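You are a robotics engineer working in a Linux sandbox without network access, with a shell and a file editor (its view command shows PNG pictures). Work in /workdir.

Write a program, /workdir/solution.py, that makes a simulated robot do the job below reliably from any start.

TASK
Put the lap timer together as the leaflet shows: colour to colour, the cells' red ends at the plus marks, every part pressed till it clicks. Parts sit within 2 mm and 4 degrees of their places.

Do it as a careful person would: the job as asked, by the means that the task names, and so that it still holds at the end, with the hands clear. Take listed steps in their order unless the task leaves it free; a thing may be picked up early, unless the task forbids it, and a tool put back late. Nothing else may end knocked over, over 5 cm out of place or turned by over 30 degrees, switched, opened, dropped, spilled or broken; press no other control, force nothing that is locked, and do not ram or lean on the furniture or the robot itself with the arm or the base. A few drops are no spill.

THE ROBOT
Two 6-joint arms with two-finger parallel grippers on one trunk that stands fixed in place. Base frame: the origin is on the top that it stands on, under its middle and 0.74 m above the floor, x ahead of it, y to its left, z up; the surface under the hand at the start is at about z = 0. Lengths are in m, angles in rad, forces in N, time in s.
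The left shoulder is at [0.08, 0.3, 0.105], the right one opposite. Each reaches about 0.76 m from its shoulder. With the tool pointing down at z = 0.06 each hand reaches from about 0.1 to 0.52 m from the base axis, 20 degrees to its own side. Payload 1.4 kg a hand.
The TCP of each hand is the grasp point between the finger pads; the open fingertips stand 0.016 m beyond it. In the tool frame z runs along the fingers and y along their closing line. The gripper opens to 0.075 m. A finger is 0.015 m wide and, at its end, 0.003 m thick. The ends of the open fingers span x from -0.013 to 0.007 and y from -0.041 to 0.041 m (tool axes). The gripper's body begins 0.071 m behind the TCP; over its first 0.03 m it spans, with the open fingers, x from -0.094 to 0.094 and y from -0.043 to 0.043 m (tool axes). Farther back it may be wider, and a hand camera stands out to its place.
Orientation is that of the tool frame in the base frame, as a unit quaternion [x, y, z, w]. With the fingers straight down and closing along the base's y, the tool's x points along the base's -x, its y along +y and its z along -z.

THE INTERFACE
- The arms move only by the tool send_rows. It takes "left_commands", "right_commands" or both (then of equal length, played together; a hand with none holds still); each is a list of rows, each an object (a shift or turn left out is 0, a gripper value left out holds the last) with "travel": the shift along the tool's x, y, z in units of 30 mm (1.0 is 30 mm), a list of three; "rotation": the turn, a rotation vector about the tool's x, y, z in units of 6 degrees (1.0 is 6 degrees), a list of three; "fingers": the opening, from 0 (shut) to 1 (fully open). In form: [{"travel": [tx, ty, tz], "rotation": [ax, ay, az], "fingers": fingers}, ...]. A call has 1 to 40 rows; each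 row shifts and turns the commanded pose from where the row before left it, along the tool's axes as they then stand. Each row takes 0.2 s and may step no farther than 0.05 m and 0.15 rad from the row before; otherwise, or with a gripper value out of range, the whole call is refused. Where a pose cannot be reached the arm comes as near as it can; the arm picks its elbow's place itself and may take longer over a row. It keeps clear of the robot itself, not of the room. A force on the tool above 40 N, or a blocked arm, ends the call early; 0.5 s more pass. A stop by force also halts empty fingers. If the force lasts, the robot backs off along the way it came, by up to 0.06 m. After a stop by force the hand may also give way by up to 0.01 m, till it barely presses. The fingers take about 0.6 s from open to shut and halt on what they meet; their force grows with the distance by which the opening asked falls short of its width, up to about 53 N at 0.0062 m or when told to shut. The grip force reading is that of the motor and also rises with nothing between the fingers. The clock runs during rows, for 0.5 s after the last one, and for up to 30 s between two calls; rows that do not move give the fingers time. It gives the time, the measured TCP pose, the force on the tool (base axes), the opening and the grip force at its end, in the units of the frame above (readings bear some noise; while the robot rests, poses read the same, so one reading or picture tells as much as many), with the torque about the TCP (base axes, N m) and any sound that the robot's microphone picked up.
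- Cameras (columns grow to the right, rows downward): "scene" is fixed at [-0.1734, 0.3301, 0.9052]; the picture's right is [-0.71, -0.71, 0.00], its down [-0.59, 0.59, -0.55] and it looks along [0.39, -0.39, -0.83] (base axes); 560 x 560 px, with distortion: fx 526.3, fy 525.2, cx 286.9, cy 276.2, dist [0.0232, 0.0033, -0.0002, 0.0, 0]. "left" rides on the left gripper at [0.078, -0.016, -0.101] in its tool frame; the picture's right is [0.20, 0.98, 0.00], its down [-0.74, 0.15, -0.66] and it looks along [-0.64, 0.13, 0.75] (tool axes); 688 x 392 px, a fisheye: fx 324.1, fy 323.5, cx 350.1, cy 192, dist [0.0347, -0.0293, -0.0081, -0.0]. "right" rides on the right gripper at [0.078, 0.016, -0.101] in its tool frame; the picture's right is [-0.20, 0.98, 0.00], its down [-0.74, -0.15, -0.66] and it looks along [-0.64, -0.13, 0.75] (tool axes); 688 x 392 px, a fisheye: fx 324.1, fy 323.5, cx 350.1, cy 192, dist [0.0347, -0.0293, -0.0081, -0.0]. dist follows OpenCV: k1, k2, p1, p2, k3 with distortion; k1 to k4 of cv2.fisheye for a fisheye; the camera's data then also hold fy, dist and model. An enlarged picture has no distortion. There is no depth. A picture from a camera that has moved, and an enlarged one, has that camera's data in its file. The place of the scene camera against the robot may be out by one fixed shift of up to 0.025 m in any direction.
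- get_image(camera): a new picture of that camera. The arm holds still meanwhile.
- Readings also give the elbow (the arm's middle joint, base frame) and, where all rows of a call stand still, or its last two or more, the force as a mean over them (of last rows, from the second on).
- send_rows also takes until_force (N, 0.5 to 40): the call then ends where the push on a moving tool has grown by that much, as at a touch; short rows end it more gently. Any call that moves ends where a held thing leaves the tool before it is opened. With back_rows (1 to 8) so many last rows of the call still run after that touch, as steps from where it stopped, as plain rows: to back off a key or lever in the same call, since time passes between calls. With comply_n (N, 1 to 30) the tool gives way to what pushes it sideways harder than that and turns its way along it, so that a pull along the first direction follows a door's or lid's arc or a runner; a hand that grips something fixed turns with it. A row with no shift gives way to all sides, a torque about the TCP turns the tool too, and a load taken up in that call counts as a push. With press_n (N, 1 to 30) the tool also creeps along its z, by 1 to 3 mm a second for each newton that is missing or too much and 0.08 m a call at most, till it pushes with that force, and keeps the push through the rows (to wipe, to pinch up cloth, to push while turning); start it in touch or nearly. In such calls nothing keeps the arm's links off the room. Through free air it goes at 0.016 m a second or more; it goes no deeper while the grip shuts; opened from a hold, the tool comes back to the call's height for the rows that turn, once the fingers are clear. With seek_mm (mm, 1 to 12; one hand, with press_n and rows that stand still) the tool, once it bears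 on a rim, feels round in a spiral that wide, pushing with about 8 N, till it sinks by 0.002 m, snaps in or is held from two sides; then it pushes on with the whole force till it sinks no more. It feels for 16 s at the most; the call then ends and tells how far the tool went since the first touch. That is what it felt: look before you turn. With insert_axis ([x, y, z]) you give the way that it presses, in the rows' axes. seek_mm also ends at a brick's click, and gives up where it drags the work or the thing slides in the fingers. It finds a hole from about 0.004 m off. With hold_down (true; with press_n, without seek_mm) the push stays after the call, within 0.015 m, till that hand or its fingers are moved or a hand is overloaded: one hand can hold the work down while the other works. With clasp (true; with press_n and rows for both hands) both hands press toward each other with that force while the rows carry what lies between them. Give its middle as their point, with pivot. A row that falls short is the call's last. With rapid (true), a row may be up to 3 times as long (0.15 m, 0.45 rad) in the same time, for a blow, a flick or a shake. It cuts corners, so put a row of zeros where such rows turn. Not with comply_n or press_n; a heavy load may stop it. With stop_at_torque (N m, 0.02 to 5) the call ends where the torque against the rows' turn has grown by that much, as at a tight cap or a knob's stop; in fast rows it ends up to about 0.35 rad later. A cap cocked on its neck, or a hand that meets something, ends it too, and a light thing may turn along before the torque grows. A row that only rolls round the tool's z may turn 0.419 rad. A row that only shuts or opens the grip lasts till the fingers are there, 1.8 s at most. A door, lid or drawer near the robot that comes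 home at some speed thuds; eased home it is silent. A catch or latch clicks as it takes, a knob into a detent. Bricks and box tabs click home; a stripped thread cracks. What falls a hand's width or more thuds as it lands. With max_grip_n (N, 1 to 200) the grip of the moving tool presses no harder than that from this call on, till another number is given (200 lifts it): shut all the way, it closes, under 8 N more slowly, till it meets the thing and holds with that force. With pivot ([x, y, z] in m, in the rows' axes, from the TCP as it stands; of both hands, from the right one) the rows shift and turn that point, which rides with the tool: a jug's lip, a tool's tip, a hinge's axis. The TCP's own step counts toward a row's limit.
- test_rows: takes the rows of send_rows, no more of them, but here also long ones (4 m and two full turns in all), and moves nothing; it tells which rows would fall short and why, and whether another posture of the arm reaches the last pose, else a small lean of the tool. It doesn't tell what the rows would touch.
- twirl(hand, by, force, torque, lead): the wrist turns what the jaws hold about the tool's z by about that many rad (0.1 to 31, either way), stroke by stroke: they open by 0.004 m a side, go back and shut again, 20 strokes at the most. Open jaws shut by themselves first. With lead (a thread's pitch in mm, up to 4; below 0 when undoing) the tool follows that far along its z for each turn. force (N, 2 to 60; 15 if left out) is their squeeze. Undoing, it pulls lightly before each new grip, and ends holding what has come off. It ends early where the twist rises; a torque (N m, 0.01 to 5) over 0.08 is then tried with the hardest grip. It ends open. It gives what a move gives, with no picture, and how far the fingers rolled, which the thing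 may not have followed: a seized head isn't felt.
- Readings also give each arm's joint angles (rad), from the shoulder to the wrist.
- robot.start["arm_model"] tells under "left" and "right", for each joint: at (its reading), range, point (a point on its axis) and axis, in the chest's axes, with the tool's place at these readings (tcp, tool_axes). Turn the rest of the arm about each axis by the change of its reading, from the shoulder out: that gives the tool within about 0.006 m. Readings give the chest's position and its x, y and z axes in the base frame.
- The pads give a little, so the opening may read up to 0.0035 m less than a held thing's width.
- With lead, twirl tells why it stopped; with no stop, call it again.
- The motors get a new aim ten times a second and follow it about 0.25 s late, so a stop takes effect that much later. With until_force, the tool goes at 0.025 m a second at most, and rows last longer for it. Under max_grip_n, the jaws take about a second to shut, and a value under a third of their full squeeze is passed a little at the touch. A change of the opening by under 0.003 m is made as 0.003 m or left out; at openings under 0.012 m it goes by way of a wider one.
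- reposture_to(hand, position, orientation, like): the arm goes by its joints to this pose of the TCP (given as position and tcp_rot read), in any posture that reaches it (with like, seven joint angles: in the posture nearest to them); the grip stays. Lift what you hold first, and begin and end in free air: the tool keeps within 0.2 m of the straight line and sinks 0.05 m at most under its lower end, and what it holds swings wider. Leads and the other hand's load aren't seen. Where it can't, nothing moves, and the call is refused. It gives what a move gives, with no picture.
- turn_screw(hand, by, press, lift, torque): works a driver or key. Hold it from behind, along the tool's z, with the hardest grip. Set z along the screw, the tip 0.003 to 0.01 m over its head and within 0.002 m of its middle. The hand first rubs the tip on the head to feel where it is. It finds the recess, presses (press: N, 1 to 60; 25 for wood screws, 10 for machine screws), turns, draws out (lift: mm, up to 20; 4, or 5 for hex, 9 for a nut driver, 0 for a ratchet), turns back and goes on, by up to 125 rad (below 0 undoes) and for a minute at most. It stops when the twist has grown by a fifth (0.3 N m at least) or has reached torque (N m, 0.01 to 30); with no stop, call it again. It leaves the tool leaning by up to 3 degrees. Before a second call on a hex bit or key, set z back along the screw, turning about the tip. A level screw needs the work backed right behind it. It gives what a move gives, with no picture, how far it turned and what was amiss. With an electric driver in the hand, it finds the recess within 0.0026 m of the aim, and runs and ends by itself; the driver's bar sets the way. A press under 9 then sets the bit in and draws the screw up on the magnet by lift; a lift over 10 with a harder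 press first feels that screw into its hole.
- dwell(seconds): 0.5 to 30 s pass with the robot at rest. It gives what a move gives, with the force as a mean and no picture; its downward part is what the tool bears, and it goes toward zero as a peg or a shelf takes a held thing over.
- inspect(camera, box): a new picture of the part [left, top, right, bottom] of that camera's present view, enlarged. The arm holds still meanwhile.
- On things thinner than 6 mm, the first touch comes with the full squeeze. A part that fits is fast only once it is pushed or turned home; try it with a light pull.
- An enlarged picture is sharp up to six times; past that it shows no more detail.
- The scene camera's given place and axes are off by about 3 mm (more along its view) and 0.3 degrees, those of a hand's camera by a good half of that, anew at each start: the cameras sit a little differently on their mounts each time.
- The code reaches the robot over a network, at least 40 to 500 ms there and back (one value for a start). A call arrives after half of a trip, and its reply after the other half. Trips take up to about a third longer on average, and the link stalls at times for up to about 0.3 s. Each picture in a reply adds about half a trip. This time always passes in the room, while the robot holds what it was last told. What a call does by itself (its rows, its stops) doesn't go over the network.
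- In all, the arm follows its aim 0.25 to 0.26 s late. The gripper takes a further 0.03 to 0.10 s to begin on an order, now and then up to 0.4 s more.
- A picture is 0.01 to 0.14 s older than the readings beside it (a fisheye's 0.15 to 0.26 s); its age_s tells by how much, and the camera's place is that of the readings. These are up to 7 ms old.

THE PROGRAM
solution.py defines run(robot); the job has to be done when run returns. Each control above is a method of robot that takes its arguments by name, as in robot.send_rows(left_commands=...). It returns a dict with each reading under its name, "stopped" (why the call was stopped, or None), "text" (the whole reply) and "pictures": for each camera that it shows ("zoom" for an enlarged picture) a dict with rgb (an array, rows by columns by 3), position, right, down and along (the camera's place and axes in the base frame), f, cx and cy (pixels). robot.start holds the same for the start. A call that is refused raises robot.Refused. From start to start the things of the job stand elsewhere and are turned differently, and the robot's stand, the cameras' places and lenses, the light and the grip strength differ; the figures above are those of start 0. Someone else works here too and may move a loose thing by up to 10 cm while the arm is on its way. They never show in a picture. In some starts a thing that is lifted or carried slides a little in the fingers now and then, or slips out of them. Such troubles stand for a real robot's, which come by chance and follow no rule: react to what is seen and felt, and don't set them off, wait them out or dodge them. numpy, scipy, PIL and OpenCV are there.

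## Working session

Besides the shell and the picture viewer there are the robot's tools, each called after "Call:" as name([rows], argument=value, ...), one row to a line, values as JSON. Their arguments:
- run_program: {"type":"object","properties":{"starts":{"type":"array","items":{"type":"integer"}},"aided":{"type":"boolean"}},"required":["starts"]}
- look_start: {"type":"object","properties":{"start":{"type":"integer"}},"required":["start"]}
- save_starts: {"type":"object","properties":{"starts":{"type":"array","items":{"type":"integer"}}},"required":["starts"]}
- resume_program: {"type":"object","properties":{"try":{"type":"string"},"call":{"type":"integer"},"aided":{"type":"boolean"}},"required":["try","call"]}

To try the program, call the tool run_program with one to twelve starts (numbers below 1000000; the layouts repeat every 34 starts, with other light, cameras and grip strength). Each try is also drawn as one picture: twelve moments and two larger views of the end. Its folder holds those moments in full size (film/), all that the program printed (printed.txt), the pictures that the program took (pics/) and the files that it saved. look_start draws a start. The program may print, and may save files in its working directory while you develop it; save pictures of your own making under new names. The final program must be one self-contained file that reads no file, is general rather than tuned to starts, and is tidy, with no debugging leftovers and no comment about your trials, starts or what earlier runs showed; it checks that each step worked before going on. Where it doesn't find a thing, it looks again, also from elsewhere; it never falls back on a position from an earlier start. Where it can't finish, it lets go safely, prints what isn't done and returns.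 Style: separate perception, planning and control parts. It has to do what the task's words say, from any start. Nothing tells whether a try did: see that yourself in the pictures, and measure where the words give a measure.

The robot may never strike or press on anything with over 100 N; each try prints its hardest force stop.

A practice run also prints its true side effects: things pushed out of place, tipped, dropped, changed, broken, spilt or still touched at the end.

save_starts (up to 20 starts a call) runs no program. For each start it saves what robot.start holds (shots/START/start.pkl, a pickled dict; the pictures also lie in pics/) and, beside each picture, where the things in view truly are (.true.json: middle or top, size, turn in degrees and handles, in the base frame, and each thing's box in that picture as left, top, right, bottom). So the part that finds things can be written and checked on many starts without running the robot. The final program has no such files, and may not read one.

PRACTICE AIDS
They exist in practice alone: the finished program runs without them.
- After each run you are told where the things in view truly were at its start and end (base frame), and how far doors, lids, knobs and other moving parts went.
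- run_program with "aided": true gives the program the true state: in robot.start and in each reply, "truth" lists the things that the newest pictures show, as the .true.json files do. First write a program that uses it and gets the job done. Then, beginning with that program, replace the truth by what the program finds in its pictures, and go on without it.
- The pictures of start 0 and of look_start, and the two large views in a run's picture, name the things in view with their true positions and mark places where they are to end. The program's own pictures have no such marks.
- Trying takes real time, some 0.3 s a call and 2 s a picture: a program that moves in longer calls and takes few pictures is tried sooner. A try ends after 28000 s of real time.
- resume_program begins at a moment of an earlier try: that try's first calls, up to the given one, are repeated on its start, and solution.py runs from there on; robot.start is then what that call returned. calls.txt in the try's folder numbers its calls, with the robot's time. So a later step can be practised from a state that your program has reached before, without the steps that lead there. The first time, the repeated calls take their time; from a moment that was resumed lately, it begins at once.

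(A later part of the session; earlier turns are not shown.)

```bash
cd /workdir; cat src/b_things.py src/e_finding.py
```

```text
# ======================================================================================
# The things of the job (mm). The timer's axes: x along it from red to blue, y from the
# cells toward the receivers, z up.
# ======================================================================================

SOCKET_X = {"red": -72, "yellow": -24, "green": 24, "blue": 72}
HOLDER_X = (-62, 62)
PLATE, FLOOR, RIM, LID_HEIGHT = 13.0, 16.0, 22.3, 30.0
FAR_ROW, NEAR_ROW, PIN_ROW, SHAFT_ROW = 34, -34, 42, -40


def timer_base():
    def mark(colour, x, half_x, half_y):
        return block(colour, (x - half_x, x + half_x), (-54.2 - half_y, -54.2 + half_y), (FLOOR, FLOOR + 0.1))

    solids = [block("black", (-105, 105), (-66, 66), (3, PLATE), bevel=2),
              block("board", (-101.4, 101.4), (-62.4, 62.4), (PLATE, FLOOR)),
              block("white", (-17.4, 17.4), (NEAR_ROW - 21.4, NEAR_ROW + 21.4), (FLOOR, RIM))]
    for colour, x in SOCKET_X.items():
        solids.append(block(colour, (x - 14.4, x + 14.4), (FAR_ROW - 20.4, FAR_ROW + 20.4), (FLOOR, RIM)))
    for x in HOLDER_X:
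        solids += [mark("red", x + 26, 5.2, 1.3), mark("red", x + 26, 1.3, 5.2), mark("white", x - 26, 5.2, 1.3),
                   block("black", (x - 36, x + 36), (NEAR_ROW - 9.6, NEAR_ROW + 9.6), (FLOOR, FLOOR + 1))]
        for end in (-1, 1):
            solids.append(block("black", (x + 33 * end, x + 36 * end), (NEAR_ROW - 12.2, NEAR_ROW + 12.2),
                                (FLOOR, 30.8)))
            solids += [block("black", (x + 22 * end, x + 33 * end), (NEAR_ROW + 9.6 * k, NEAR_ROW + 12.2 * k),
                             (FLOOR, 26.9)) for k in (-1, 1)]
    return Shape(solids)


def leaflet_stand():
    def sheet(colour, half_width, low, high, front, back, **options):
        up, behind = np.array([0, 0.5, 0.866]), np.array([0, 0.866, -0.5])
        return Solid(colour, [(x, -96.5, 2) + s * up + t * behind for x in (-half_width, half_width)
                              for s in (low, high) for t in (front, back)], **options)

    return Shape([sheet("white", 210, 0, 304, 0, 3), sheet("any", 204, 6, 298, -0.1, 0, traced=False),
                  block("grey", (-210, 210), (-94, 96.5), (0, 2), traced=False)])


BASE, LEAFLET = timer_base(), leaflet_stand()
BOARD_SPOTS = np.array(list(itertools.product(range(-90, 91, 30), range(-60, 61, 20), [RIM]))) * MM
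PEG_BLOCK = Shape([block("wood", (-105, 105), (-20, 20), (0, 8), creases=True),
                   *(rod("wood", 3, (8, 22), (x, 0)) for x in SOCKET_X.values())])
CELL_REST = Shape([block("wood", (-40, 40), (-46, 46), (0, 4), creases=True),
                   *(rod("wood", 3, (4, 8), spot) for spot in itertools.product((-28, 28), (-37, -15, 15, 37)))])

PINCH = np.array([2, 0, 10]) * MM  # the point of the tool that is brought to a part's grip point
FINGERTIP = np.array([2, 0, 16.3]) * MM


class Grip:
    """The tool's pose in a part's axes, the width that it spans, and whether it may seat the part."""

    def __init__(self, pose, width, seats):
        self.pose, self.width, self.seats = pose, width, seats


def grips(closing, point, width, leans, seats=False, top=Z):
    """Grips across one axis; they come from the part's top, leaning about that axis by these degrees."""
    found = []
    for lean, flip in itertools.product(leans, (1, -1)):
        along = turn(lean * DEG * closing) @ -top
        rotation = frame_from(along, np.cross(flip * closing, along))
        found.append(Grip(pose_of(rotation, np.array(point) * MM - rotation @ PINCH), width * MM, seats))
    return found


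class Kind:
    """A sort of part: its shape, tell-tale colours, ways to lie (its upward axis) and grips.

    It may be set down in the first `placings` ways, and let go up to `topple` degrees short of them.
    It first meets the timer `entry` mm above its seat, and once it is `catch` mm above, a push brings it home;
    `button` is where it is pushed. `twins` are the poses, in its own axes, that it is easily mistaken for."""

    def __init__(self, name, solids, keys, ups, grips, entry, catch, button, placings=1, topple=0, round=False,
                 twins=()):
        self.name, self.shape, self.keys, self.grips = name, Shape(solids), keys, grips
        self.entry, self.catch, self.button = entry * MM, catch * MM, np.array(button) * MM
        self.placings, self.topple, self.round, self.twins = placings, topple, round, twins
        self.rests = [self.lying(unit(up)) for up in ups]

    def lying(self, up):
        """The pose in which it rests on the table with this axis upward and its middle over the origin."""
        rotation = turn(turn_between(up, Z) if up[2] > -0.999 else np.pi * X)
        middle = rotation @ self.shape.middle
        return pose_of(rotation, (-middle[0], -middle[1], -(self.shape.points @ rotation[2]).min()))


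ALL_ROUND, FROM_ABOVE, FROM_THE_SIDES = range(-170, 181, 10), range(-20, 21, 10), (-110, -90, -70, 70, 90, 110)


def receiver(colour):
    solids = [block(colour, (-11, 11), (-17, 17), (0, 22), bevel=1, creases=True),
              rod("brass", 3, (22, 42), (0, 8), bevel=2), rod("brass", 4, (22, 24), (0, 8), traced=False),
              block("any", (-7, 7), (-14, -1), (22, 22.1), traced=False)]
    return Kind(f"{colour} receiver", solids, [colour], [Z, X, -X, Y, -Y],
                grips(X, (0, 0, 17.5), 22, FROM_ABOVE, True) + grips(Y, (0, 0, 17.5), 34, FROM_ABOVE, True)
                + grips(Y, (0, 0, 11), 34, ALL_ROUND) + grips(X, (0, 0, 11), 22, ALL_ROUND)
                + grips(Z, (0, -9, 11), 22, FROM_THE_SIDES, top=Y),
                entry=RIM - FLOOR, catch=3, button=(0, -5, 22), placings=3, topple=24)


def aerial(colour):
    paint = "pale green" if colour == "green" else colour
    solids = [rod("gloss", 6.9, (0, 15.8), bevel=0.3), rod(paint, 6.9, (15.8, 22)),
              rod("gloss", (6.9, 4.8), (22, 28.3)), rod("gloss", 4.8, (28.3, 48)), rod(paint, (4.8, 9), (48, 51.5)),
              rod(paint, 9, (51.5, 60)), rod(paint, 9, (60, 66), bevel=2.5)]
    return Kind(f"{colour} aerial", solids, [colour], [X + 0.04 * Z, Z, -Z],
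                grips(Y, (0, 0, 57), 18, (0, 8, 16), True) + grips(Y, (0, 0, 57), 18, range(25, 71, 5))
                + grips(Y, (0, 0, 57), 18, range(80, 181, 10))
                + grips(Y, (0, 0, 14), 14, range(70, 131, 10)),
                entry=11, catch=5, button=(0, 0, 66), placings=2, round=True)


def lid():
    top = LID_HEIGHT
    solids = [block("grey", (-105, 105), (-66, 66), (0, top), bevel=1, creases=True),
              block("black", (-31.6, 31.6), (-6.6, 6.6), (top, 47.8), bevel=2),
              rod("any", 4, (top, top + 0.15), (0, SHAFT_ROW))]
    for colour, x in SOCKET_X.items():
        solids += [rod(colour, 12.75, (top, top + 0.05), (x, PIN_ROW)), rod("grey", 8, (top, top + 0.1), (x, PIN_ROW)),
                   rod("any", 4, (top, top + 0.15), (x, PIN_ROW))]
    solids += [block("any", (x - 32, x + 32), (-58, -22), (top, top + 0.1), traced=False) for x in (-64, 64)]
    return Kind("lid", solids, [], [Z], grips(Y, (0, 0, 40), 13, range(-30, 31, 10), True), entry=20,
                catch=2.5, button=(0, 0, 47.8))


RECEIVERS = {colour: receiver(colour) for colour in SOCKET_X}
AERIALS = {colour: aerial(colour) for colour in SOCKET_X}
LID = lid()
CELL = Kind("cell", [rod("purple", 9.05, (-32.5, 21.2), bevel=0.8), rod("red", 9.05, (21.2, 32), bevel=0.8)],
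            ["purple"], [X, Z, -Z],
            [grip for z in (0, -9, 9) for grip in grips(Y, (0, 0, z), 18, range(60, 121, 10), True)]
            + [grip for z in (-22, 22) for grip in grips(Y, (0, 0, z), 18, range(0, 181, 15))],
            entry=14, catch=8, button=(-9, 0, 0), topple=24, round=True)
PROCESSOR = Kind("processor",
                 [block("steel", (-13.7, 13.7), (-17.7, 17.7), (1.5, 19), bevel=0.9, creases=True),
                  block("slate", (-14, 14), (-18, 18), (0, 1.5), bevel=0.2),
                  rod("any", 3, (20.8, 39.5), (0, 6), bevel=1.5), rod("black", 3.9, (19, 20.8), (0, 6))],
                 ["grey", "navy"], [Z, X, -X, Y, -Y],
                 grips(X, (0, 0, 16.5), 28, FROM_ABOVE, True) + grips(Y, (0, 0, 16.5), 36, FROM_ABOVE, True)
                 + grips(Y, (0, 0, 11), 36, ALL_ROUND) + grips(X, (0, 0, 11), 28, ALL_ROUND)
                 + grips(Z, (0, -11, 9.5), 19, FROM_THE_SIDES, top=Y),
                 entry=RIM - FLOOR, catch=3, button=(0, -5, 19), placings=3, topple=24,
                 twins=[spin_about(9.5 * MM * Z, np.pi * axis) for axis in (0 * X, X, Y, Z)])
KNOB = Kind("knob", [rod("orange", 11, (0, 15.8), bevel=1.2, creases=True),
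                     rod("black", 3.4, (-0.1, 0), traced=False)],
            ["orange"], [Z, X, -Z], grips(Y, (0, 0, 10), 22, range(0, 31, 10), True)
            + grips(Y, (0, 0, 8), 22, range(40, 181, 10)),
            entry=10, catch=5, button=(0, 0, 15.8), placings=2, topple=24, round=True)
SMALL_KINDS = [CELL, KNOB, *RECEIVERS.values(), *AERIALS.values(), PROCESSOR]
GROUNDS = [PEG_BLOCK, CELL_REST, BASE, LID.shape]  # what a small part may lie on


class Part:
    """One part of the timer: its seat in the timer's axes, and what is known of its whereabouts."""

    def __init__(self, kind, x, y, z, rotation=np.eye(3)):
        self.kind, self.seat = kind, pose_of(rotation, np.array([x, y, z]) * MM)
        self.pose = None
        self.state = "loose"  # then "held", "placed" (on its seat but not yet home) and "seated"
        self.troubles = self.takings = self.presses = 0


def leaflet_steps():
    """The leaflet's steps in their order; each is a list of parts."""
    deck = PLATE + LID_HEIGHT + 1
    return [[Part(RECEIVERS[colour], x, FAR_ROW, FLOOR) for colour, x in SOCKET_X.items()],
            [Part(CELL, x, NEAR_ROW, FLOOR + 10, turn(Y * np.pi / 2)) for x in HOLDER_X],
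            [Part(PROCESSOR, 0, NEAR_ROW, FLOOR, turn(Z * np.pi))],
            [Part(LID, 0, 0, PLATE)],
            [Part(AERIALS[colour], x, PIN_ROW, deck + 3) for colour, x in SOCKET_X.items()],
            [Part(KNOB, 0, SHAFT_ROW, deck + 2)]]




# ======================================================================================
# Perception: finding things in pictures
# ======================================================================================

def blobs(view, colour, hidden, busy=None):
    """Middles (pixels) and areas (square mm) of the patches of one colour, the largest first.

    Where the picture is `busy`, narrow strips of the colour are passed over."""
    mask = ((view.mask(colour) > 0.6) & ~hidden).astype(np.uint8)
    if busy is not None:
        width = int(0.01 * view.scale(view.on_level(view.size / 2, 0.02))) + 1
        closed = cv2.morphologyEx(mask, cv2.MORPH_CLOSE, np.ones((width // 4 + 1,) * 2))
        mask[busy] = cv2.morphologyEx(closed, cv2.MORPH_OPEN, cv2.getStructuringElement(2, (width, width)))[busy]
    _, _, boxes, middles = cv2.connectedComponentsWithStats(mask)
    spots = view.on_level(middles[1:], 0.015)
    areas = boxes[1:, 4] * ((spots - view.eye) @ view.camera[:3, 2] / view.f / MM) ** 2
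    return [(middles[1 + i], areas[i]) for i in np.argsort(-areas) if boxes[1 + i, 4] > 8]


def find_marked(view, shape, others, levels=(0,), riders=()):
    """The base or the lid, known by its row of four coloured marks; a Fit or None.

    It stands at one of the levels. Riders are things that it bears, with their poses in its axes."""
    marks = {s.colour: s.points.mean(0) for s in shape.solids if s.colour in SOCKET_X and s.points[0, 1] > 0}
    hidden = view.cover([thing for thing in others if thing[0] is LEAFLET] + view.blockers)
    patches = {colour: [pixel for pixel, area in blobs(view, colour, hidden) if 40 < area < 1600] for colour in marks}
    patches = {colour: np.reshape(pixels[:12], (-1, 2)) for colour, pixels in patches.items()}
    guesses = []
    for level, (a, b) in itertools.product(levels, itertools.combinations(marks, 2)):
        seen = {colour: view.on_level(patches[colour], mark[2] + level) for colour, mark in marks.items()}
        for p, q in itertools.product(seen[a], seen[b]):
            if abs(length(q - p) / length(marks[b] - marks[a]) - 1) < 0.2:
                pose = flat_pose(0, 0, heading(q - p))
                pose[:3, 3] = (p + q) / 2 - carry(pose, (marks[a] + marks[b]) / 2)
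                misses = [np.linalg.norm(seen[c] - carry(pose, marks[c]), axis=1).min(initial=1) for c in marks]
                guesses.append((np.exp(-(np.array(misses) / 0.012) ** 2).sum(), pose))
    guesses.sort(key=lambda guess: -guess[0])
    tried = []
    for _, pose in guesses:
        if len(tried) < 5 and all(length(difference(pose, other) * [1, 1, 1, 0, 0, 0.1]) > 0.008 for other in tried):
            tried.append(pose)
            near = [*others, *((rider, pose @ place) for rider, place in riders)]
            fit = Fit([view], shape, pose, stiffness(15, 8), 0.012 * view.scale(pose[:3, 3]), others=near, count=600)
            if fit.quality > 0.6 and fit.count > 120 and agreement(view, shape, fit.pose, near)[0] > 0.6:
                return fit
    return None


def agreement(view, shape, pose, others):
    """How well the picture has a shape's colours where it shows, the area of that (square mm), and its share."""
    pixels = view.project(carry(pose, shape.points))
    low, high = np.clip([pixels.min(0), pixels.max(0)], -view.size, 2 * view.size)
    grid = np.stack(np.meshgrid(*np.linspace(low, high, 44).T), -1).reshape(-1, 2)
    rays = view.rays(grid)
    whole = np.isfinite(view.first_hit([(shape, pose)], rays)[0])
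    grid, rays = grid[whole & view.shows(grid)], rays[whole & view.shows(grid)]
    _, thing, _, colours = view.first_hit([(shape, pose), *others, *view.blockers], rays)
    telling = (thing == 0) & (colours != ANY)
    likes = likeness(view.sample(view.hsv(), grid[telling]), colours[telling])
    likes = np.maximum(likes, 0.8 * view.sample(view.burnt, grid[telling]))
    area = np.prod((high - low) / 43) / (view.scale(carry(pose, shape.middle)) * MM) ** 2
    return likes.sum() / max(len(likes), 1), area * len(likes), np.sum(thing == 0) / max(whole.sum(), 1)


def find_leaflet(views, others):
    """The leaflet, known by its pale printed sheet with wood before its foot; a pose or None."""
    def on_sheet(xs, heights):
        return [(x, -96.5 + 0.5 * s, 2 + 0.866 * s) for x in xs for s in heights]

    along = np.linspace(-195, 195, 9)
    probes = (on_sheet(along, (15, 70, 140, 210, 270)), on_sheet((-235, 235), (40, 100, 160, 220, 280)),
              [(x, -112, 0) for x in np.linspace(-220, 220, 14)])
    grid = itertools.product(np.arange(0.4, 0.9, 0.012), np.arange(-0.5, 0.5, 0.015), np.arange(-114, -65, 6) * DEG)
    x, y, angle = np.array(list(grid)).T
    poses = spins(2, angle)
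    poses[:, 0, 3], poses[:, 1, 3] = x, y
    scores = np.zeros(len(poses))
    for view in views:
        free, wood = ~view.cover([*others, *view.blockers]), view.mask("wood")
        pale = np.minimum(view.mask("white"), 1 - wood)
        grain = np.abs(view.blurred(0.8) - view.blurred(2.4)).mean(2) * cv2.erode(1 - wood, np.ones((5, 5))) * free
        printed = np.minimum(cv2.GaussianBlur(pale, (0, 0), 2), cv2.GaussianBlur(grain, (0, 0), 8) / 0.01)
        for points, mask in zip(probes, (2 * (printed - 0.5), 0.5 * (0.5 - printed), wood - 0.6)):
            pixels = view.project(carry(poses, np.array(points) * MM))
            scores += view.sample(mask * free, pixels).mean(1)
    fit = Fit(views, LEAFLET, poses[scores.argmax()], stiffness((20, 20, 3), (1, 1, 5)), 20, others=others)
    return fit.pose if scores.max() > 0.5 and fit.quality > 0.25 else None


class RidgeMap:
    """A plan of the table that shows where there are sharp edges in the wood, as a mean over many views."""

    CELL = 2 * MM
    SPOTS = level_grid(np.arange(-0.1, 0.7, CELL), np.arange(-0.8, 0.8, CELL), 0.005)

    def __init__(self):
        self.sums, self.counts = np.zeros((2, *self.SPOTS.shape[:2]), np.float32)

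    def add(self, view, things):
        scale = view.scale(view.on_level(view.size / 2, 0)) * MM
        light = np.log(view.rgb.mean(2) + 0.03)
        fine, coarse = (cv2.GaussianBlur(light, (0, 0), max(width, width * scale / 1.6)) for width in (0.75, 2))
        h, s, v = np.moveaxis(view.hsv(), -1, 0)
        wood = (h > 18) & (h < 48) & (s > 0.2) & (s < 0.72) & (v > 0.12) & ~view.cover(things + view.blockers, 3)
        wood = cv2.erode(wood.astype(np.uint8), np.ones((2 * int(3 * scale) + 1,) * 2))
        pixels = view.project(self.SPOTS)
        seen = view.sample(wood, pixels) * (view.scale(self.SPOTS) > 1 / MM)
        ridges = np.minimum(cv2.dilate(np.abs(fine - coarse), np.ones((3, 3))) / 0.06, 1)
        self.sums += seen * view.sample(ridges, pixels)
        self.counts += seen

    def find(self, shape):
        """The pose of a wooden slab with pegs, or None."""
        plan = (self.sums - 0.25 * self.counts) / np.maximum(self.counts, 1)
        half, reach = shape.solids[0].points.max(0)[:2], int(shape.radius / self.CELL) + 8
        spots = (np.indices((2 * reach + 1,) * 2).transpose(1, 2, 0) - reach) * self.CELL
        pegs, padded = np.array([solid.profile[:2] for solid in shape.solids[1:]]), np.pad(plan, reach)
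        best, pose = 0.25, None
        for angle in np.arange(0, 180, 2) * DEG:
            local = spots @ turn(angle * Z)[:2, :2]
            off_rim = np.abs((np.abs(local) - half).max(-1))
            off_pegs = np.linalg.norm(local[:, :, None] - pegs, axis=-1).min(-1)
            edges = np.exp(-(np.minimum(off_rim, off_pegs) / 0.002) ** 2)
            plain = np.abs(off_rim - 0.009) < 0.003
            template = (edges / edges.sum() - plain / plain.sum()).astype(np.float32)
            _, score, _, spot = cv2.minMaxLoc(cv2.matchTemplate(padded, template, cv2.TM_CCORR))
            if score > best:
                best, pose = score, flat_pose(*self.SPOTS[spot[::-1]][:2], angle)
        print("   slab", round(best, 2), pose is not None and (pose[:2, 3], heading(pose[:3, 0]) / DEG))  #D
        return pose


def poses_by_colour(view, kind, pixel, hidden, level):
    """Poses in which a part that lies near this pixel would show its colours as they are there, the best first."""
    shape, inner, outer = kind.shape, 21, 42
    cell = shape.radius * view.scale(view.on_level(pixel, level + 0.01)) / 18
    warp = np.column_stack([np.eye(2) * cell, pixel - outer * cell])

    def patch(image):
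        return cv2.warpAffine(image, warp, (2 * outer + 1,) * 2, flags=cv2.INTER_LINEAR | cv2.WARP_INVERSE_MAP)

    hsv = cv2.cvtColor(patch(view.blurred(max(1.0, round(cell / 2.5)))), cv2.COLOR_RGB2HSV)
    free = patch((~hidden).astype(np.float32))
    maps = {colour: (likeness(hsv, colour) - 0.45) * free
            for colour in {GREY, *shape.colours, *SHADED[shape.colours]} - {STEEL, ANY}}
    rays = view.rays(pixel + cell * (np.indices((2 * inner + 1,) * 2)[::-1].reshape(2, -1).T - inner))
    found = []
    for rest in kind.rests:
        for pose in spins(2, evenly(1 if kind.round and abs(rest[2, 2]) > 0.9 else 24)) @ raised(rest, level):
            height = carry(pose, shape.middle)[2]
            pose[:2, 3] += view.on_level(pixel, height)[:2]
            colours = view.first_hit([(shape, pose)], rays)[3].reshape(2 * inner + 1, -1)
            score = sum(cv2.matchTemplate(fitting, (colours == colour).astype(np.float32), cv2.TM_CCORR)
                        for colour, fitting in maps.items() if colour in colours)
            _, best, _, spot = cv2.minMaxLoc(score)
            match = pixel + cell * (np.array(spot) + inner - outer)
            found.append((best, shift(view.on_level(match, height) - view.on_level(pixel, height)) @ pose))
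    return [pose for best, pose in sorted(found, key=lambda entry: -entry[0]) if best > 0]


def support(points, things):
    """The height of the things, or else of the table, under each point."""
    eye = points.mean(0) + 3 * Z
    rays = unit(points - eye)
    depths = [shape.cast(carry(inverse(pose), eye), rays @ pose[:3, :3])[0] for shape, pose in things]
    return np.maximum(eye[2] + rays[:, 2] * np.min(depths, axis=0, initial=np.inf), 0)


def settled(shape, pose, eye, things):
    """A pose moved along the line of sight till the shape rests on what is under it, if it nearly does."""
    points = carry(pose, np.vstack([shape.points] + [(s.points + s.points[::-1]) / 2 for s in shape.solids]))
    middle = carry(pose, shape.middle)
    points[:, :2] += 3 * MM * unit((middle - points)[:, :2])
    gap = np.min(points[:, 2] - support(points, things))
    return shift(-gap * (middle - eye) / (middle - eye)[2]) @ pose if -7 * MM < gap < 4 * MM else pose


class Sighting:
    """A part fitted to a view, with measures of how well it accounts for what is seen."""

    def __init__(self, view, kind, guess, others, belief=None, reach=0.005):
        middle = guess[:3, :3] @ kind.shape.middle
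        if belief is None:
            perched = kind is LID or support(carry(guess, kind.shape.points), others).max() > MM
            belief = stiffness((12, 12, 8 if perched else 3), (12, 12, 15) if perched else (4, 4, 15), about=middle)
        scale = view.scale(guess[:3, 3] + middle)
        self.kind, self.view = kind, view
        self.fit = Fit([view], kind.shape, guess, belief, max(5.0, reach * scale), others=others,
                       count=600 if kind is LID else 260)
        self.pose = self.fit.pose
        self.fill, area, self.share = agreement(view, kind.shape, self.pose, others)
        self.merit = (self.fill - 0.45) * area + 6 * (self.fit.quality - 0.45) * self.fit.extent / MM
        self.fair = (self.fit.quality > 0.45 and self.fill > 0.6 and self.fit.quality + self.fill > 1.26
                     and self.share > 0.4 and self.fit.count > 15)
        self.good = self.fair and self.fit.quality > 0.58 and self.fill > 0.68


def recognise(view, kinds, pixel, others):
    """Sightings of the ways in which a part of these kinds may lie at a pixel."""
    rays = view.rays([pixel])
    depth, number, _, _ = view.first_hit([(shape, raised(pose, 0.012)) for shape, pose in others], rays)
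    level = max(view.eye[2] + rays[0, 2] * depth[0] - 0.012, 0) if np.isfinite(depth[0]) else 0
    hidden = view.cover([thing for i, thing in enumerate(others) if not level or i != number[0]] + view.blockers)
    sightings = [Sighting(view, kind, guess, others) for kind in kinds
                 for guess in poses_by_colour(view, kind, pixel, hidden, level)[:8 if level else 5]]
    for first in sorted(sightings, key=lambda sighting: -sighting.merit)[:2]:
        sightings += [Sighting(view, first.kind, first.pose @ twin, others) for twin in first.kind.twins]
    return sightings


def best_of(sightings):
    best = max(sightings, key=lambda sighting: sighting.merit, default=None)
    return best if best and best.fair else None


def find_parts(view, kinds, others, grounds, wanted):
    """Sightings of parts of these kinds, on the table where `wanted` (a test on points) holds or on those
    of the other things that are `grounds`; and the spots of their colours that remain unexplained."""
    found, others, riddles = [], list(others), []
    margin = 0.004 * view.scale(view.on_level(view.size / 2, 0))
    claimed = view.cover([thing for thing in others if thing[0] not in grounds] + view.blockers, margin)
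    busy = view.cover([thing for thing in others if thing[0] in grounds], margin)
    patches = [(area, colour, pixel) for colour in sorted({key for kind in kinds for key in kind.keys})
               for pixel, area in blobs(view, colour, claimed, busy)
               if 50 < area < 2000 and wanted(view.on_level(pixel, 0.012))]
    for _, colour, pixel in sorted(patches, key=lambda patch: (patch[1] not in VIVID, -patch[0]))[:20]:
        if not view.sample(view.cover([(s.kind.shape, s.pose) for s in found], 2), pixel):
            sighting = best_of(recognise(view, [kind for kind in SMALL_KINDS if colour in kind.keys], pixel, others))
            if sighting and sighting.good and sighting.share > 0.65:
                found.append(sighting)
                others.append((sighting.kind.shape, sighting.pose))
            elif colour in VIVID:
                riddles.append(view.on_level(pixel, 0.012))
    return found, riddles
```

View /workdir/v/sh.png

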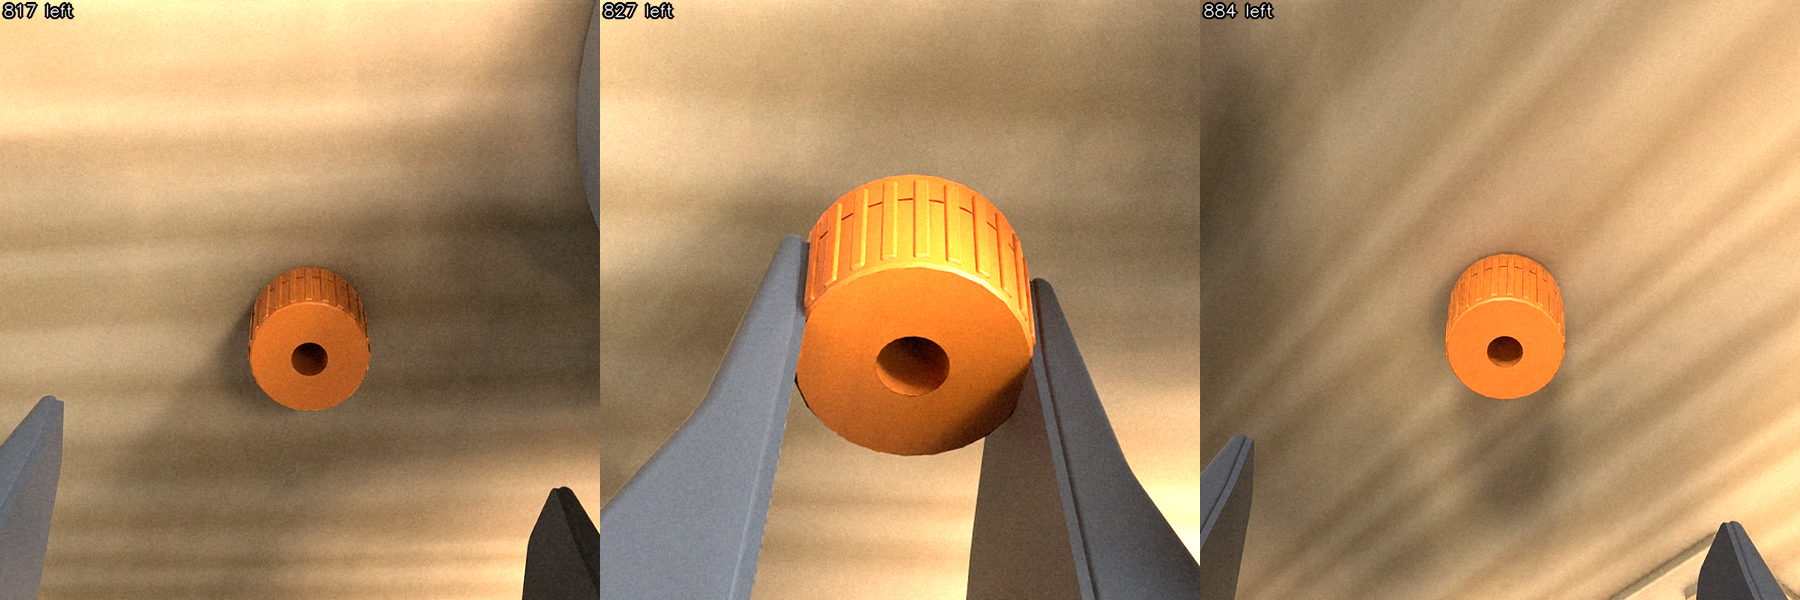

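```bash
cd /workdir; cat src/p_handling.py
```

```text
# ======================================================================================
# Handling the parts
# ======================================================================================

class Blocked(Trouble):
    """No grip can take a part where it lies."""


class Handler:
    """Takes parts, sets them down, and seats them."""

    TOUCH, GRIP_PRESSES, TIP_PRESSES = 6, (12, 18, 24), (14, 22, 30)  # N
    LEAD = 0.012  # how far over its entry a part is lined up
    STEADINESS = 40  # by how much a sighting must be better for it to be believed that a part has slipped

    def __init__(self, worker, survey):
        self.worker, self.survey, self.bench = worker, survey, worker.bench
        self.catches = worker.link.catches
        self.mark = 0  # how many of these sounds came before the work at the present seat

    def spaces(self, *left_out, added=()):
        terrain = Terrain([*self.bench.things(*left_out), *STANDS, *added], self.bench.table)
        return [self.worker.space(side, terrain) for side in MIRROR]

    def route(self, part, aside=False, *left_out):
        return Route(self.spaces(part, *left_out), self.bench, part, None if aside else self.bench.base @ part.seat)

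    def ease(self, part, rivals):
        """How many ways there will be to take a part once its rivals are seated; infinite if there is none now."""
        if part.pose is None:
            return -1
        seated = [(rival.kind.shape, self.bench.base @ rival.seat) for rival in rivals if rival is not part]
        now, later = (Route(self.spaces(part, added=added), self.bench, part, None).choices(part.pose)
                      for added in ([], seated))
        return later if now else np.inf

    def approach(self, moves, height, taking=False):
        """Bring the hand over the first of these moves that it can get to, and bar those that it can't.

        For taking, the fingers are opened wide if there is room, so that the camera sees past them."""
        barred = self.worker.barred
        open_moves = (move for move in moves if not any(alike(move.tool, tool) for tool in barred[move.side]))
        for move in itertools.islice(open_moves, 10):
            openings = (FULL_OPENING, move.opening) if taking else [move.width]
            if any(self.hover(move, height, opening) for opening in openings) and (taking or self.can_descend(move)):
                return move
            barred[move.side].append(move.tool)
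        raise NoWay("the hand can't be brought there")

    def hover(self, move, height, opening):
        worker, side = self.worker, move.side
        tool = worker.space(side).clear_above(move.tool, height, opening, worker.load_probes(side))
        with contextlib.suppress(NoWay):
            if tool is not None:
                worker.go(side, worker.arms[side].build.joints(tool), None if worker.loads[side] else opening)
                return True
        return False

    def can_descend(self, move):
        arm = self.worker.arms[move.side]
        return arm.can_follow(arm.line_to(move.tool))

    def withdraw(self, side, height=HOVER):
        arm = self.worker.arms[side]
        arm.aim = arm.reading()
        arm.slide(raised(arm.tool(), height), speed=0.3)

    def recover(self):
        """After a trouble: note what has left the fingers, and get the hands up and clear."""
        for side, arm in self.worker.arms.items():
            load = self.worker.loads[side]
            if load:
                arm.aim = arm.reading()
                arm.play([arm.aim] * 3)
            if load and arm.width() < load.width - 0.006:
                load.part.pose, self.worker.loads[side] = arm.tool() @ load.in_hand, None
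                self.survey.lose(load.part)
            if not self.worker.space(side).is_clear(arm.tool(), round(arm.width(), 3), self.worker.load_probes(side)):
                self.withdraw(side, 0.03)

    def clear_round(self, part):
        """Move one of a part's neighbours out of the way, best one that alone keeps the fingers from it."""
        def distance(other):
            return length(carry(other.pose, other.kind.shape.middle) - part.pose[:3, 3]) - other.kind.shape.radius

        near = [other for other in self.bench.parts if other is not part and other.state == "loose"
                and other.pose is not None and distance(other) < 0.08]
        for other in sorted(near, key=lambda o: (not self.route(part, False, o).takings(part.pose), distance(o))):
            try:
                return self.deliver(self.take(other, aside=True), aside=True)
            except Blocked:
                continue
        raise Trouble(f"nothing round the {part.kind.name} can be moved")

    def take(self, part, aside=False):
        """Grip a loose part, lift it and see how it sits in the fingers; tells which hand has it."""
        move = self.hover_over(part, aside)
        part.takings += 1
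        if part.takings % 6 == 0:
            raise Trouble(f"the {part.kind.name} has been taken up again and again")
        arm = self.worker.arms[move.side]
        print("   take", part.kind.name, move.side, "cost %.1f" % move.cost, "tool", move.tool[:3, 3], move.tool[2, :3], "w", round(move.width, 4), round(move.opening, 4))  #D
        arm.fingers(move.opening)
        if not self.can_descend(move):
            self.worker.barred[move.side].append(move.tool)
            raise NoWay(f"the hand can't go down to the {part.kind.name}")
        arm.slide(raised(move.tool, HOVER))
        arm.close_in(over(move.tool, (0.04, 0.032, 0.026)))
        arm.sink(0.026, self.TOUCH + 2)
        short = arm.tool()[2, 3] - move.tool[2, 3]
        sank = (difference(arm.tool(), move.tool) / np.repeat([MM, DEG], 3)).round(1)  #D
        if short < 0.006:
            arm.fingers(0)
        print("   sank", sank, "width", arm.width())  #D
        if short >= 0.006 or not -0.005 < arm.width() - move.width < 0.003:
            arm.fingers(move.opening)
            self.withdraw(move.side)
            raise Trouble(f"the fingers did not get round the {part.kind.name}")
        in_hand = inverse(arm.tool()) @ move.pose
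        in_hand[1, 3] -= carry(in_hand @ inverse(move.pose) @ move.tool, PINCH)[1]
        self.worker.loads[move.side], part.state = Load(part, in_hand, move.width), "held"
        self.withdraw(move.side, 0.035)
        self.look_in_hand(move.side)
        return move.side

    def hover_over(self, part, aside):
        """Get a hand over a loose part, and a fresh look at it; the move that takes it from there."""
        move = side = None
        for _ in range(6):
            moves = self.route(part, aside).takings(part.pose, move)
            if moves and move and moves[0].resembles(move):
                return moves[0]
            if moves:
                move = self.approach(moves, HOVER, taking=True)
                side = move.side
            elif side is None:
                side = self.worker.face(part.pose[:3, 3], 0.1 + part.kind.shape.radius * 1.5)
            else:
                raise Blocked(f"no grip can take the {part.kind.name} where it lies")
            if not self.survey.examine(side, part):
                break
        raise Trouble(f"the {part.kind.name} is not where it was seen")

    def look_in_hand(self, side):
        """Find anew how the part sits in the fingers."""
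        arm, load = self.worker.arms[side], self.worker.loads[side]
        kind, tool = load.part.kind, arm.tool()
        pose, pinch = tool @ load.in_hand, carry(tool, PINCH)
        view = self.worker.view(side, carry(pose, kind.shape.middle), kind.shape.radius + 0.015)

        def sight(angle, slip, play=3, swing=10):
            guess = spin_about(pinch, angle * DEG * tool[:3, 1]) @ shift(tool[:3, :3] @ slip) @ pose
            belief = stiffness((play, min(play, 2), play), (1.5, swing, 1.5), tool[:3, :3], pinch - guess[:3, 3])
            sighting = Sighting(view, kind, guess, [], belief, 0.004)
            if tool[:3, 1] @ sighting.fit.covariance[3:, 3:] @ tool[:3, 1] > (3.5 * DEG) ** 2:
                sighting.merit = -np.inf  # it doesn't tell how the part has swung
            return sighting

        steady = sight(0, 0 * X, 1.2, 2)
        steady.merit += self.STEADINESS
        best = max(steady, *(sight(angle, 0 * X) for angle in (0, -12, 12)), key=lambda sighting: sighting.merit)
        if best.fit.quality < 0.55 or best.fill < 0.7:
            slips = itertools.product((0, -15, 15, -35, 35, -60, 60), 0.007 * np.array([0 * X, X, -X, Z, 2 * Z]))
            best = max(best, *(sight(*slip) for slip in slips), key=lambda sighting: sighting.merit)
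        if kind is not LID and abs(unit(pinch - view.eye) @ best.pose[:3, 2]) > np.cos(12 * DEG):
            best = steady  # a fit is easily drawn to a view from end on, which leaves fewer edges to account for
        print("   in hand", round(best.merit), round(steady.merit), "q%.2f f%.2f" % (best.fit.quality, best.fill), (difference(inverse(tool) @ best.pose, load.in_hand) / np.repeat([MM, DEG], 3)).round(1))  #D
        load.sure = best.fit.quality > 0.45 and best.fill > 0.55
        if load.sure:
            load.in_hand = inverse(tool) @ best.pose

    def deliver(self, side, aside=False):
        """Seat the held part if its grip allows that, else set it down for a better one."""
        load = self.worker.loads[side]
        route, grip = self.route(load.part, aside), inverse(load.in_hand)
        seatings = route.seatings(side, grip, load.width)
        if not seatings:  # what is only just within reach isn't to be planned again
            self.worker.barred[side] += route.near_misses(side, grip, load.width)
        seatings = seatings if load.sure and load.tries < 3 else []
        load.tries += 1
        if load.tries > 6:
            return self.put_down_here(side)
        try:
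            timer = self.peek(seatings[0]) if seatings and load.part.kind is LID else None
            move = self.approach(seatings, load.part.kind.entry + self.LEAD)
        except NoWay:
            leavings = self.route(load.part, aside).leavings(side, grip, load.width)
            return self.set_down(self.approach(leavings, 0.025))
        return self.seat(move, timer)

    def set_down(self, move):
        arm, load = self.worker.arms[move.side], self.worker.loads[move.side]
        print("   set down", move.side, "cost %.1f" % move.cost, "tool", move.tool[:3, 3], move.tool[2, :3], "up", move.pose[2, :3])  #D
        lowest = carry(arm.tool() @ load.in_hand, load.part.kind.shape.points)[:, 2].min()
        arm.sink(lowest + 0.008, self.TOUCH)
        self.let_go(move.side, move.opening, move.pose, "loose")

    def put_down_here(self, side):
        arm, load = self.worker.arms[side], self.worker.loads[side]
        arm.sink(arm.tool()[2, 3], self.TOUCH)
        self.let_go(side, load.width + 0.01, arm.tool() @ load.in_hand, "loose")

    def let_go(self, side, opening, pose, state):
        arm, part = self.worker.arms[side], self.worker.loads[side].part
        arm.fingers(opening)
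        self.worker.loads[side], part.pose, part.state = None, pose, state
        self.withdraw(side)

    def sight_timer(self, side, point, radius):
        """The timer's pose as a hand's camera sees it round a point."""
        load = self.worker.loads[side]
        held = [(load.part.kind.shape, self.worker.arms[side].tool() @ load.in_hand)] if load else []
        timer = self.survey.sight_timer(self.worker.view(side, point, radius), held)
        if timer is None:
            self.survey.find_timer(side)
            raise Trouble("the timer can't be made out where it stood")
        return timer

    def peek(self, move):
        """With the lid held to one side, look at the base that it will hide; the timer's pose."""
        side, base = move.side, self.bench.base
        offsets = np.array(list(itertools.product(spaced(-0.16, 0.16, 0.04), spaced(-0.2, 0.2, 0.025), (0.06, 0.1))))
        tools = np.array([shift(base[:3, :3] @ offset) for offset in offsets]) @ move.tool
        shares = self.worker.shares_in_view(side, tools, carry(base, BOARD_SPOTS))
        costs = (self.worker.space(side).stance_costs(tools, move.width, self.worker.load_probes(side))
                 + 12 * np.linalg.norm(offsets, axis=1) - 4 * np.minimum(shares, 0.55))
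        try:
            self.approach([Move(side, tools[i], move.pose, move.width, move.opening, costs[i])
                           for i, in cheapest(np.where(shares > 0.35, costs, np.inf))], 0)
        except NoWay:
            return base
        self.worker.barred[side].append(self.worker.arms[side].tool())
        return self.sight_timer(side, base[:3, 3], 0.13)

    def line_up(self, side, timer):
        """Bring the held part right over its seat; the tool's pose at which it will be seated.

        The timer is sighted anew each time round, unless its pose is given."""
        arm, load = self.worker.arms[side], self.worker.loads[side]
        part, height = load.part, load.part.kind.entry + self.LEAD
        self.look_in_hand(side)
        if not load.sure:
            raise Trouble(f"the {part.kind.name} can't be made out in the fingers")
        for _ in range(5):
            held = arm.tool() @ load.in_hand
            seen = self.sight_timer(side, (self.bench.base @ part.seat)[:3, 3], 0.08) if timer is None else timer
            seat = seen @ part.seat
            if part.kind.round:
                seat = seat @ spins(2, heading((seat[:3, :3].T @ held[:3, :3])[:, 0]))
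            goal, error = seat @ inverse(load.in_hand), difference(held, raised(seat, height))
            print("   off by", (error / np.repeat([MM, DEG], 3)).round(1))  #D
            beside = length(error[:2]) > 0.003 or length(error[3:]) > 3 * DEG
            if not beside and error[2] < 0.01:
                return goal
            arm.close_in(over(goal, [height + (max(error[2], 0) if beside else 0)]))
        raise Trouble(f"the {part.kind.name} can't be lined up with its seat")

    def seat(self, move, timer):
        side = move.side
        arm, part = self.worker.arms[side], self.worker.loads[side].part
        print("   seat", part.kind.name, side, "cost %.1f" % move.cost, "tool", move.tool[:3, 3], move.tool[2, :3], "w", round(move.width, 4), round(move.opening, 4))  #D
        goal, self.mark = self.line_up(side, timer), len(self.catches)
        try:
            self.insert(side, goal)
        except Trouble:
            if not self.clicked():
                raise
        self.push_home(arm, goal, self.GRIP_PRESSES)
        part.presses = 0
        self.let_go(side, move.opening, self.bench.base @ part.seat, "placed")
        part.state = "seated" if self.clicked() else "placed"

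    def insert(self, side, goal):
        """Lower the held part till it is well into its seat."""
        arm, load = self.worker.arms[side], self.worker.loads[side]
        kind = load.part.kind

        def height():
            return 0 if self.clicked() else arm.tool()[2, 3] - goal[2, 3]

        if kind is CELL:
            arm.close_in(end_first(goal, goal @ load.in_hand))
        else:
            arm.close_in(over(goal, kind.entry + np.array([0.009, 0.006, 0.004, 0.002])))
        print("   above", (difference(arm.tool(), goal) / np.repeat([MM, DEG], 3)).round(1))  #D
        arm.sink(height() + 0.006, self.TOUCH)
        print("   touch", (difference(arm.tool(), goal) / np.repeat([MM, DEG], 3)).round(1), self.clicked())  #D
        if height() > kind.catch:  #D
            self.worker.view(side, carry(goal @ load.in_hand, kind.shape.middle), kind.shape.radius + 0.02)  #D
        if height() > kind.catch and kind is not CELL:
            arm.feel_for_hole()
            print("   seek", (difference(arm.tool(), goal) / np.repeat([MM, DEG], 3)).round(1), self.clicked())  #D
        if height() > kind.catch + 1.5 * MM:
            raise Trouble(f"the {kind.name} did not go into its seat")

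    def clicked(self):
        return 1 in self.catches[self.mark:]

    def undone(self):
        """Whether a catch that was heard to come undone has not been heard to take again."""
        return -1 in self.catches and sum(self.catches) < sum(part.state != "loose" for part in self.bench.parts)

    def push_home(self, arm, goal, forces):
        """Push ever harder till all catches hold, unless the tool gets too low or too far aside to bear on the part.

        Where a push has bent the hand aside, it is set right before the next."""
        start = arm.tool()
        for force in forces:
            off, drift = (arm.tool() - goal)[:3, 3], (arm.tool() - start)[:3, 3]
            if (self.undone() or not self.clicked()) and off[2] > -0.006 and length(off[:2]) < 0.007:
                if length(drift[:2]) > 0.002:
                    with contextlib.suppress(Trouble):
                        arm.close_in(over(start, [drift[2] - MM]))
                    print("   recentred", (difference(arm.tool(), goal) / np.repeat([MM, DEG], 3)).round(1), self.clicked())  #D
                arm.bear_down(force)
                print("   press", force, (difference(arm.tool(), goal) / np.repeat([MM, DEG], 3)).round(1), self.clicked())  #D

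    def press(self, part):
        """Press a part that has not clicked; from the second time on, only if it is seen to sit right."""
        part.presses += 1
        if not self.clicked():
            if part.presses > 1:
                self.check_seat(part)
            self.push(part)
        if not self.clicked():
            raise Trouble(f"the {part.kind.name} does not click")
        part.state = "seated"

    def check_seat(self, part):
        seat = self.bench.base @ part.seat
        side = self.worker.face(carry(seat, part.kind.button), 0.1 + part.kind.shape.radius * 1.5)
        if not self.survey.examine(side, part):
            raise Trouble(f"the {part.kind.name} is not on its seat")
        error = difference(part.pose, seat)
        skew = angle_between(part.pose[:3, 2], seat[:3, 2]) if part.kind.round else length(error[3:])
        if length(error[:2]) > 0.005 or skew > (4 if part.kind is LID else 9) * DEG or part.presses > 3:
            part.state = "loose"
            raise Trouble(f"the {part.kind.name} has to be taken off and seated anew")
        part.pose = seat

    def push(self, part):
        """An aerial is so tall that a fingertip would cock it, so it is pushed in the grip."""
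        return self.push_in_grip(part) if part.kind in AERIALS.values() else self.prod(part)

    def push_in_grip(self, part):
        route = self.route(part)
        moves = [move for side in MIRROR for grip in part.kind.grips if grip.seats
                 for move in route.seatings(side, grip.pose, grip.width)]
        move = self.approach(sorted(moves, key=lambda move: move.cost), 0.03, taking=True)
        arm, goal = self.worker.arms[move.side], self.aim_at(move, part)
        arm.fingers(move.opening)
        arm.close_in(over(goal, (0.034, 0.03, 0.026)))
        arm.sink(0.02, self.TOUCH + 2)
        try:
            if arm.tool()[2, 3] - goal[2, 3] < 0.012:
                arm.close_in(over(goal, (0.004, 0.003, 0.002)))
                arm.fingers(0)
                print("   regrip", (difference(arm.tool(), goal) / np.repeat([MM, DEG], 3)).round(1), arm.width())  #D
                self.push_home(arm, goal, self.GRIP_PRESSES)
        finally:
            arm.fingers(move.opening)
        self.withdraw(move.side)

    def aim_at(self, move, part):
        """The pose of a move at a mounted part, set right by a look at the timer. The next push is to use another."""
        self.worker.barred[move.side].append(move.tool)
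        timer = self.sight_timer(move.side, carry(self.bench.base @ part.seat, part.kind.button), 0.08)
        return timer @ inverse(self.bench.base) @ move.tool

    def prod(self, part):
        """Push a part with the shut fingertips, if they find it at about the height of its seat."""
        point, above = carry(self.bench.base @ part.seat, part.kind.button), 3 * MM
        frames = (spins(2, evenly(24))[:, None] @ spins(1, np.array([-24, -12, 0, 12, 24]) * DEG)).reshape(-1, 4, 4)
        tools = shift(point + above * Z) @ spin(np.pi * X) @ frames @ shift(-FINGERTIP)
        costs = np.array([hold_costs(space, tools, np.zeros(len(tools)))[0] + space.push_costs(tools)
                          for space in self.spaces()])
        moves = [Move(list(MIRROR)[a], tools[t], part.pose, 0, 0, costs[a, t]) for a, t in cheapest(costs)]
        move = self.approach(moves, 0.03)
        arm, goal = self.worker.arms[move.side], raised(self.aim_at(move, part), -above)
        arm.close_in(over(goal, (0.028, 0.023, 0.02)))
        arm.sink(0.026, self.TOUCH)
        print("   prod touch", (difference(arm.tool(), goal) / np.repeat([MM, DEG], 3)).round(1), self.clicked())  #D
        if arm.tool()[2, 3] - goal[2, 3] < part.kind.catch + 3 * MM:
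            self.push_home(arm, goal, self.TIP_PRESSES)
        self.withdraw(move.side)

    def secure(self, suspect=None):
        """As long as a catch is undone, press again: a suspect and the lid, or else all parts that can be got at.

        A push that itself undoes a catch is repeated at once."""
        parts = self.bench.mounted()
        lid = [part for part in parts if part.kind is LID]
        for part in 2 * ([suspect, *lid] if suspect else parts[parts.index(lid[0]) if lid else 0:]):
            self.mark = len(self.catches)
            for _ in range(4):
                if part.state == "seated" and self.undone():
                    with contextlib.suppress(*SETBACKS):
                        self.push(part)
                if sum(self.catches[self.mark:]) >= 0:
                    break
```

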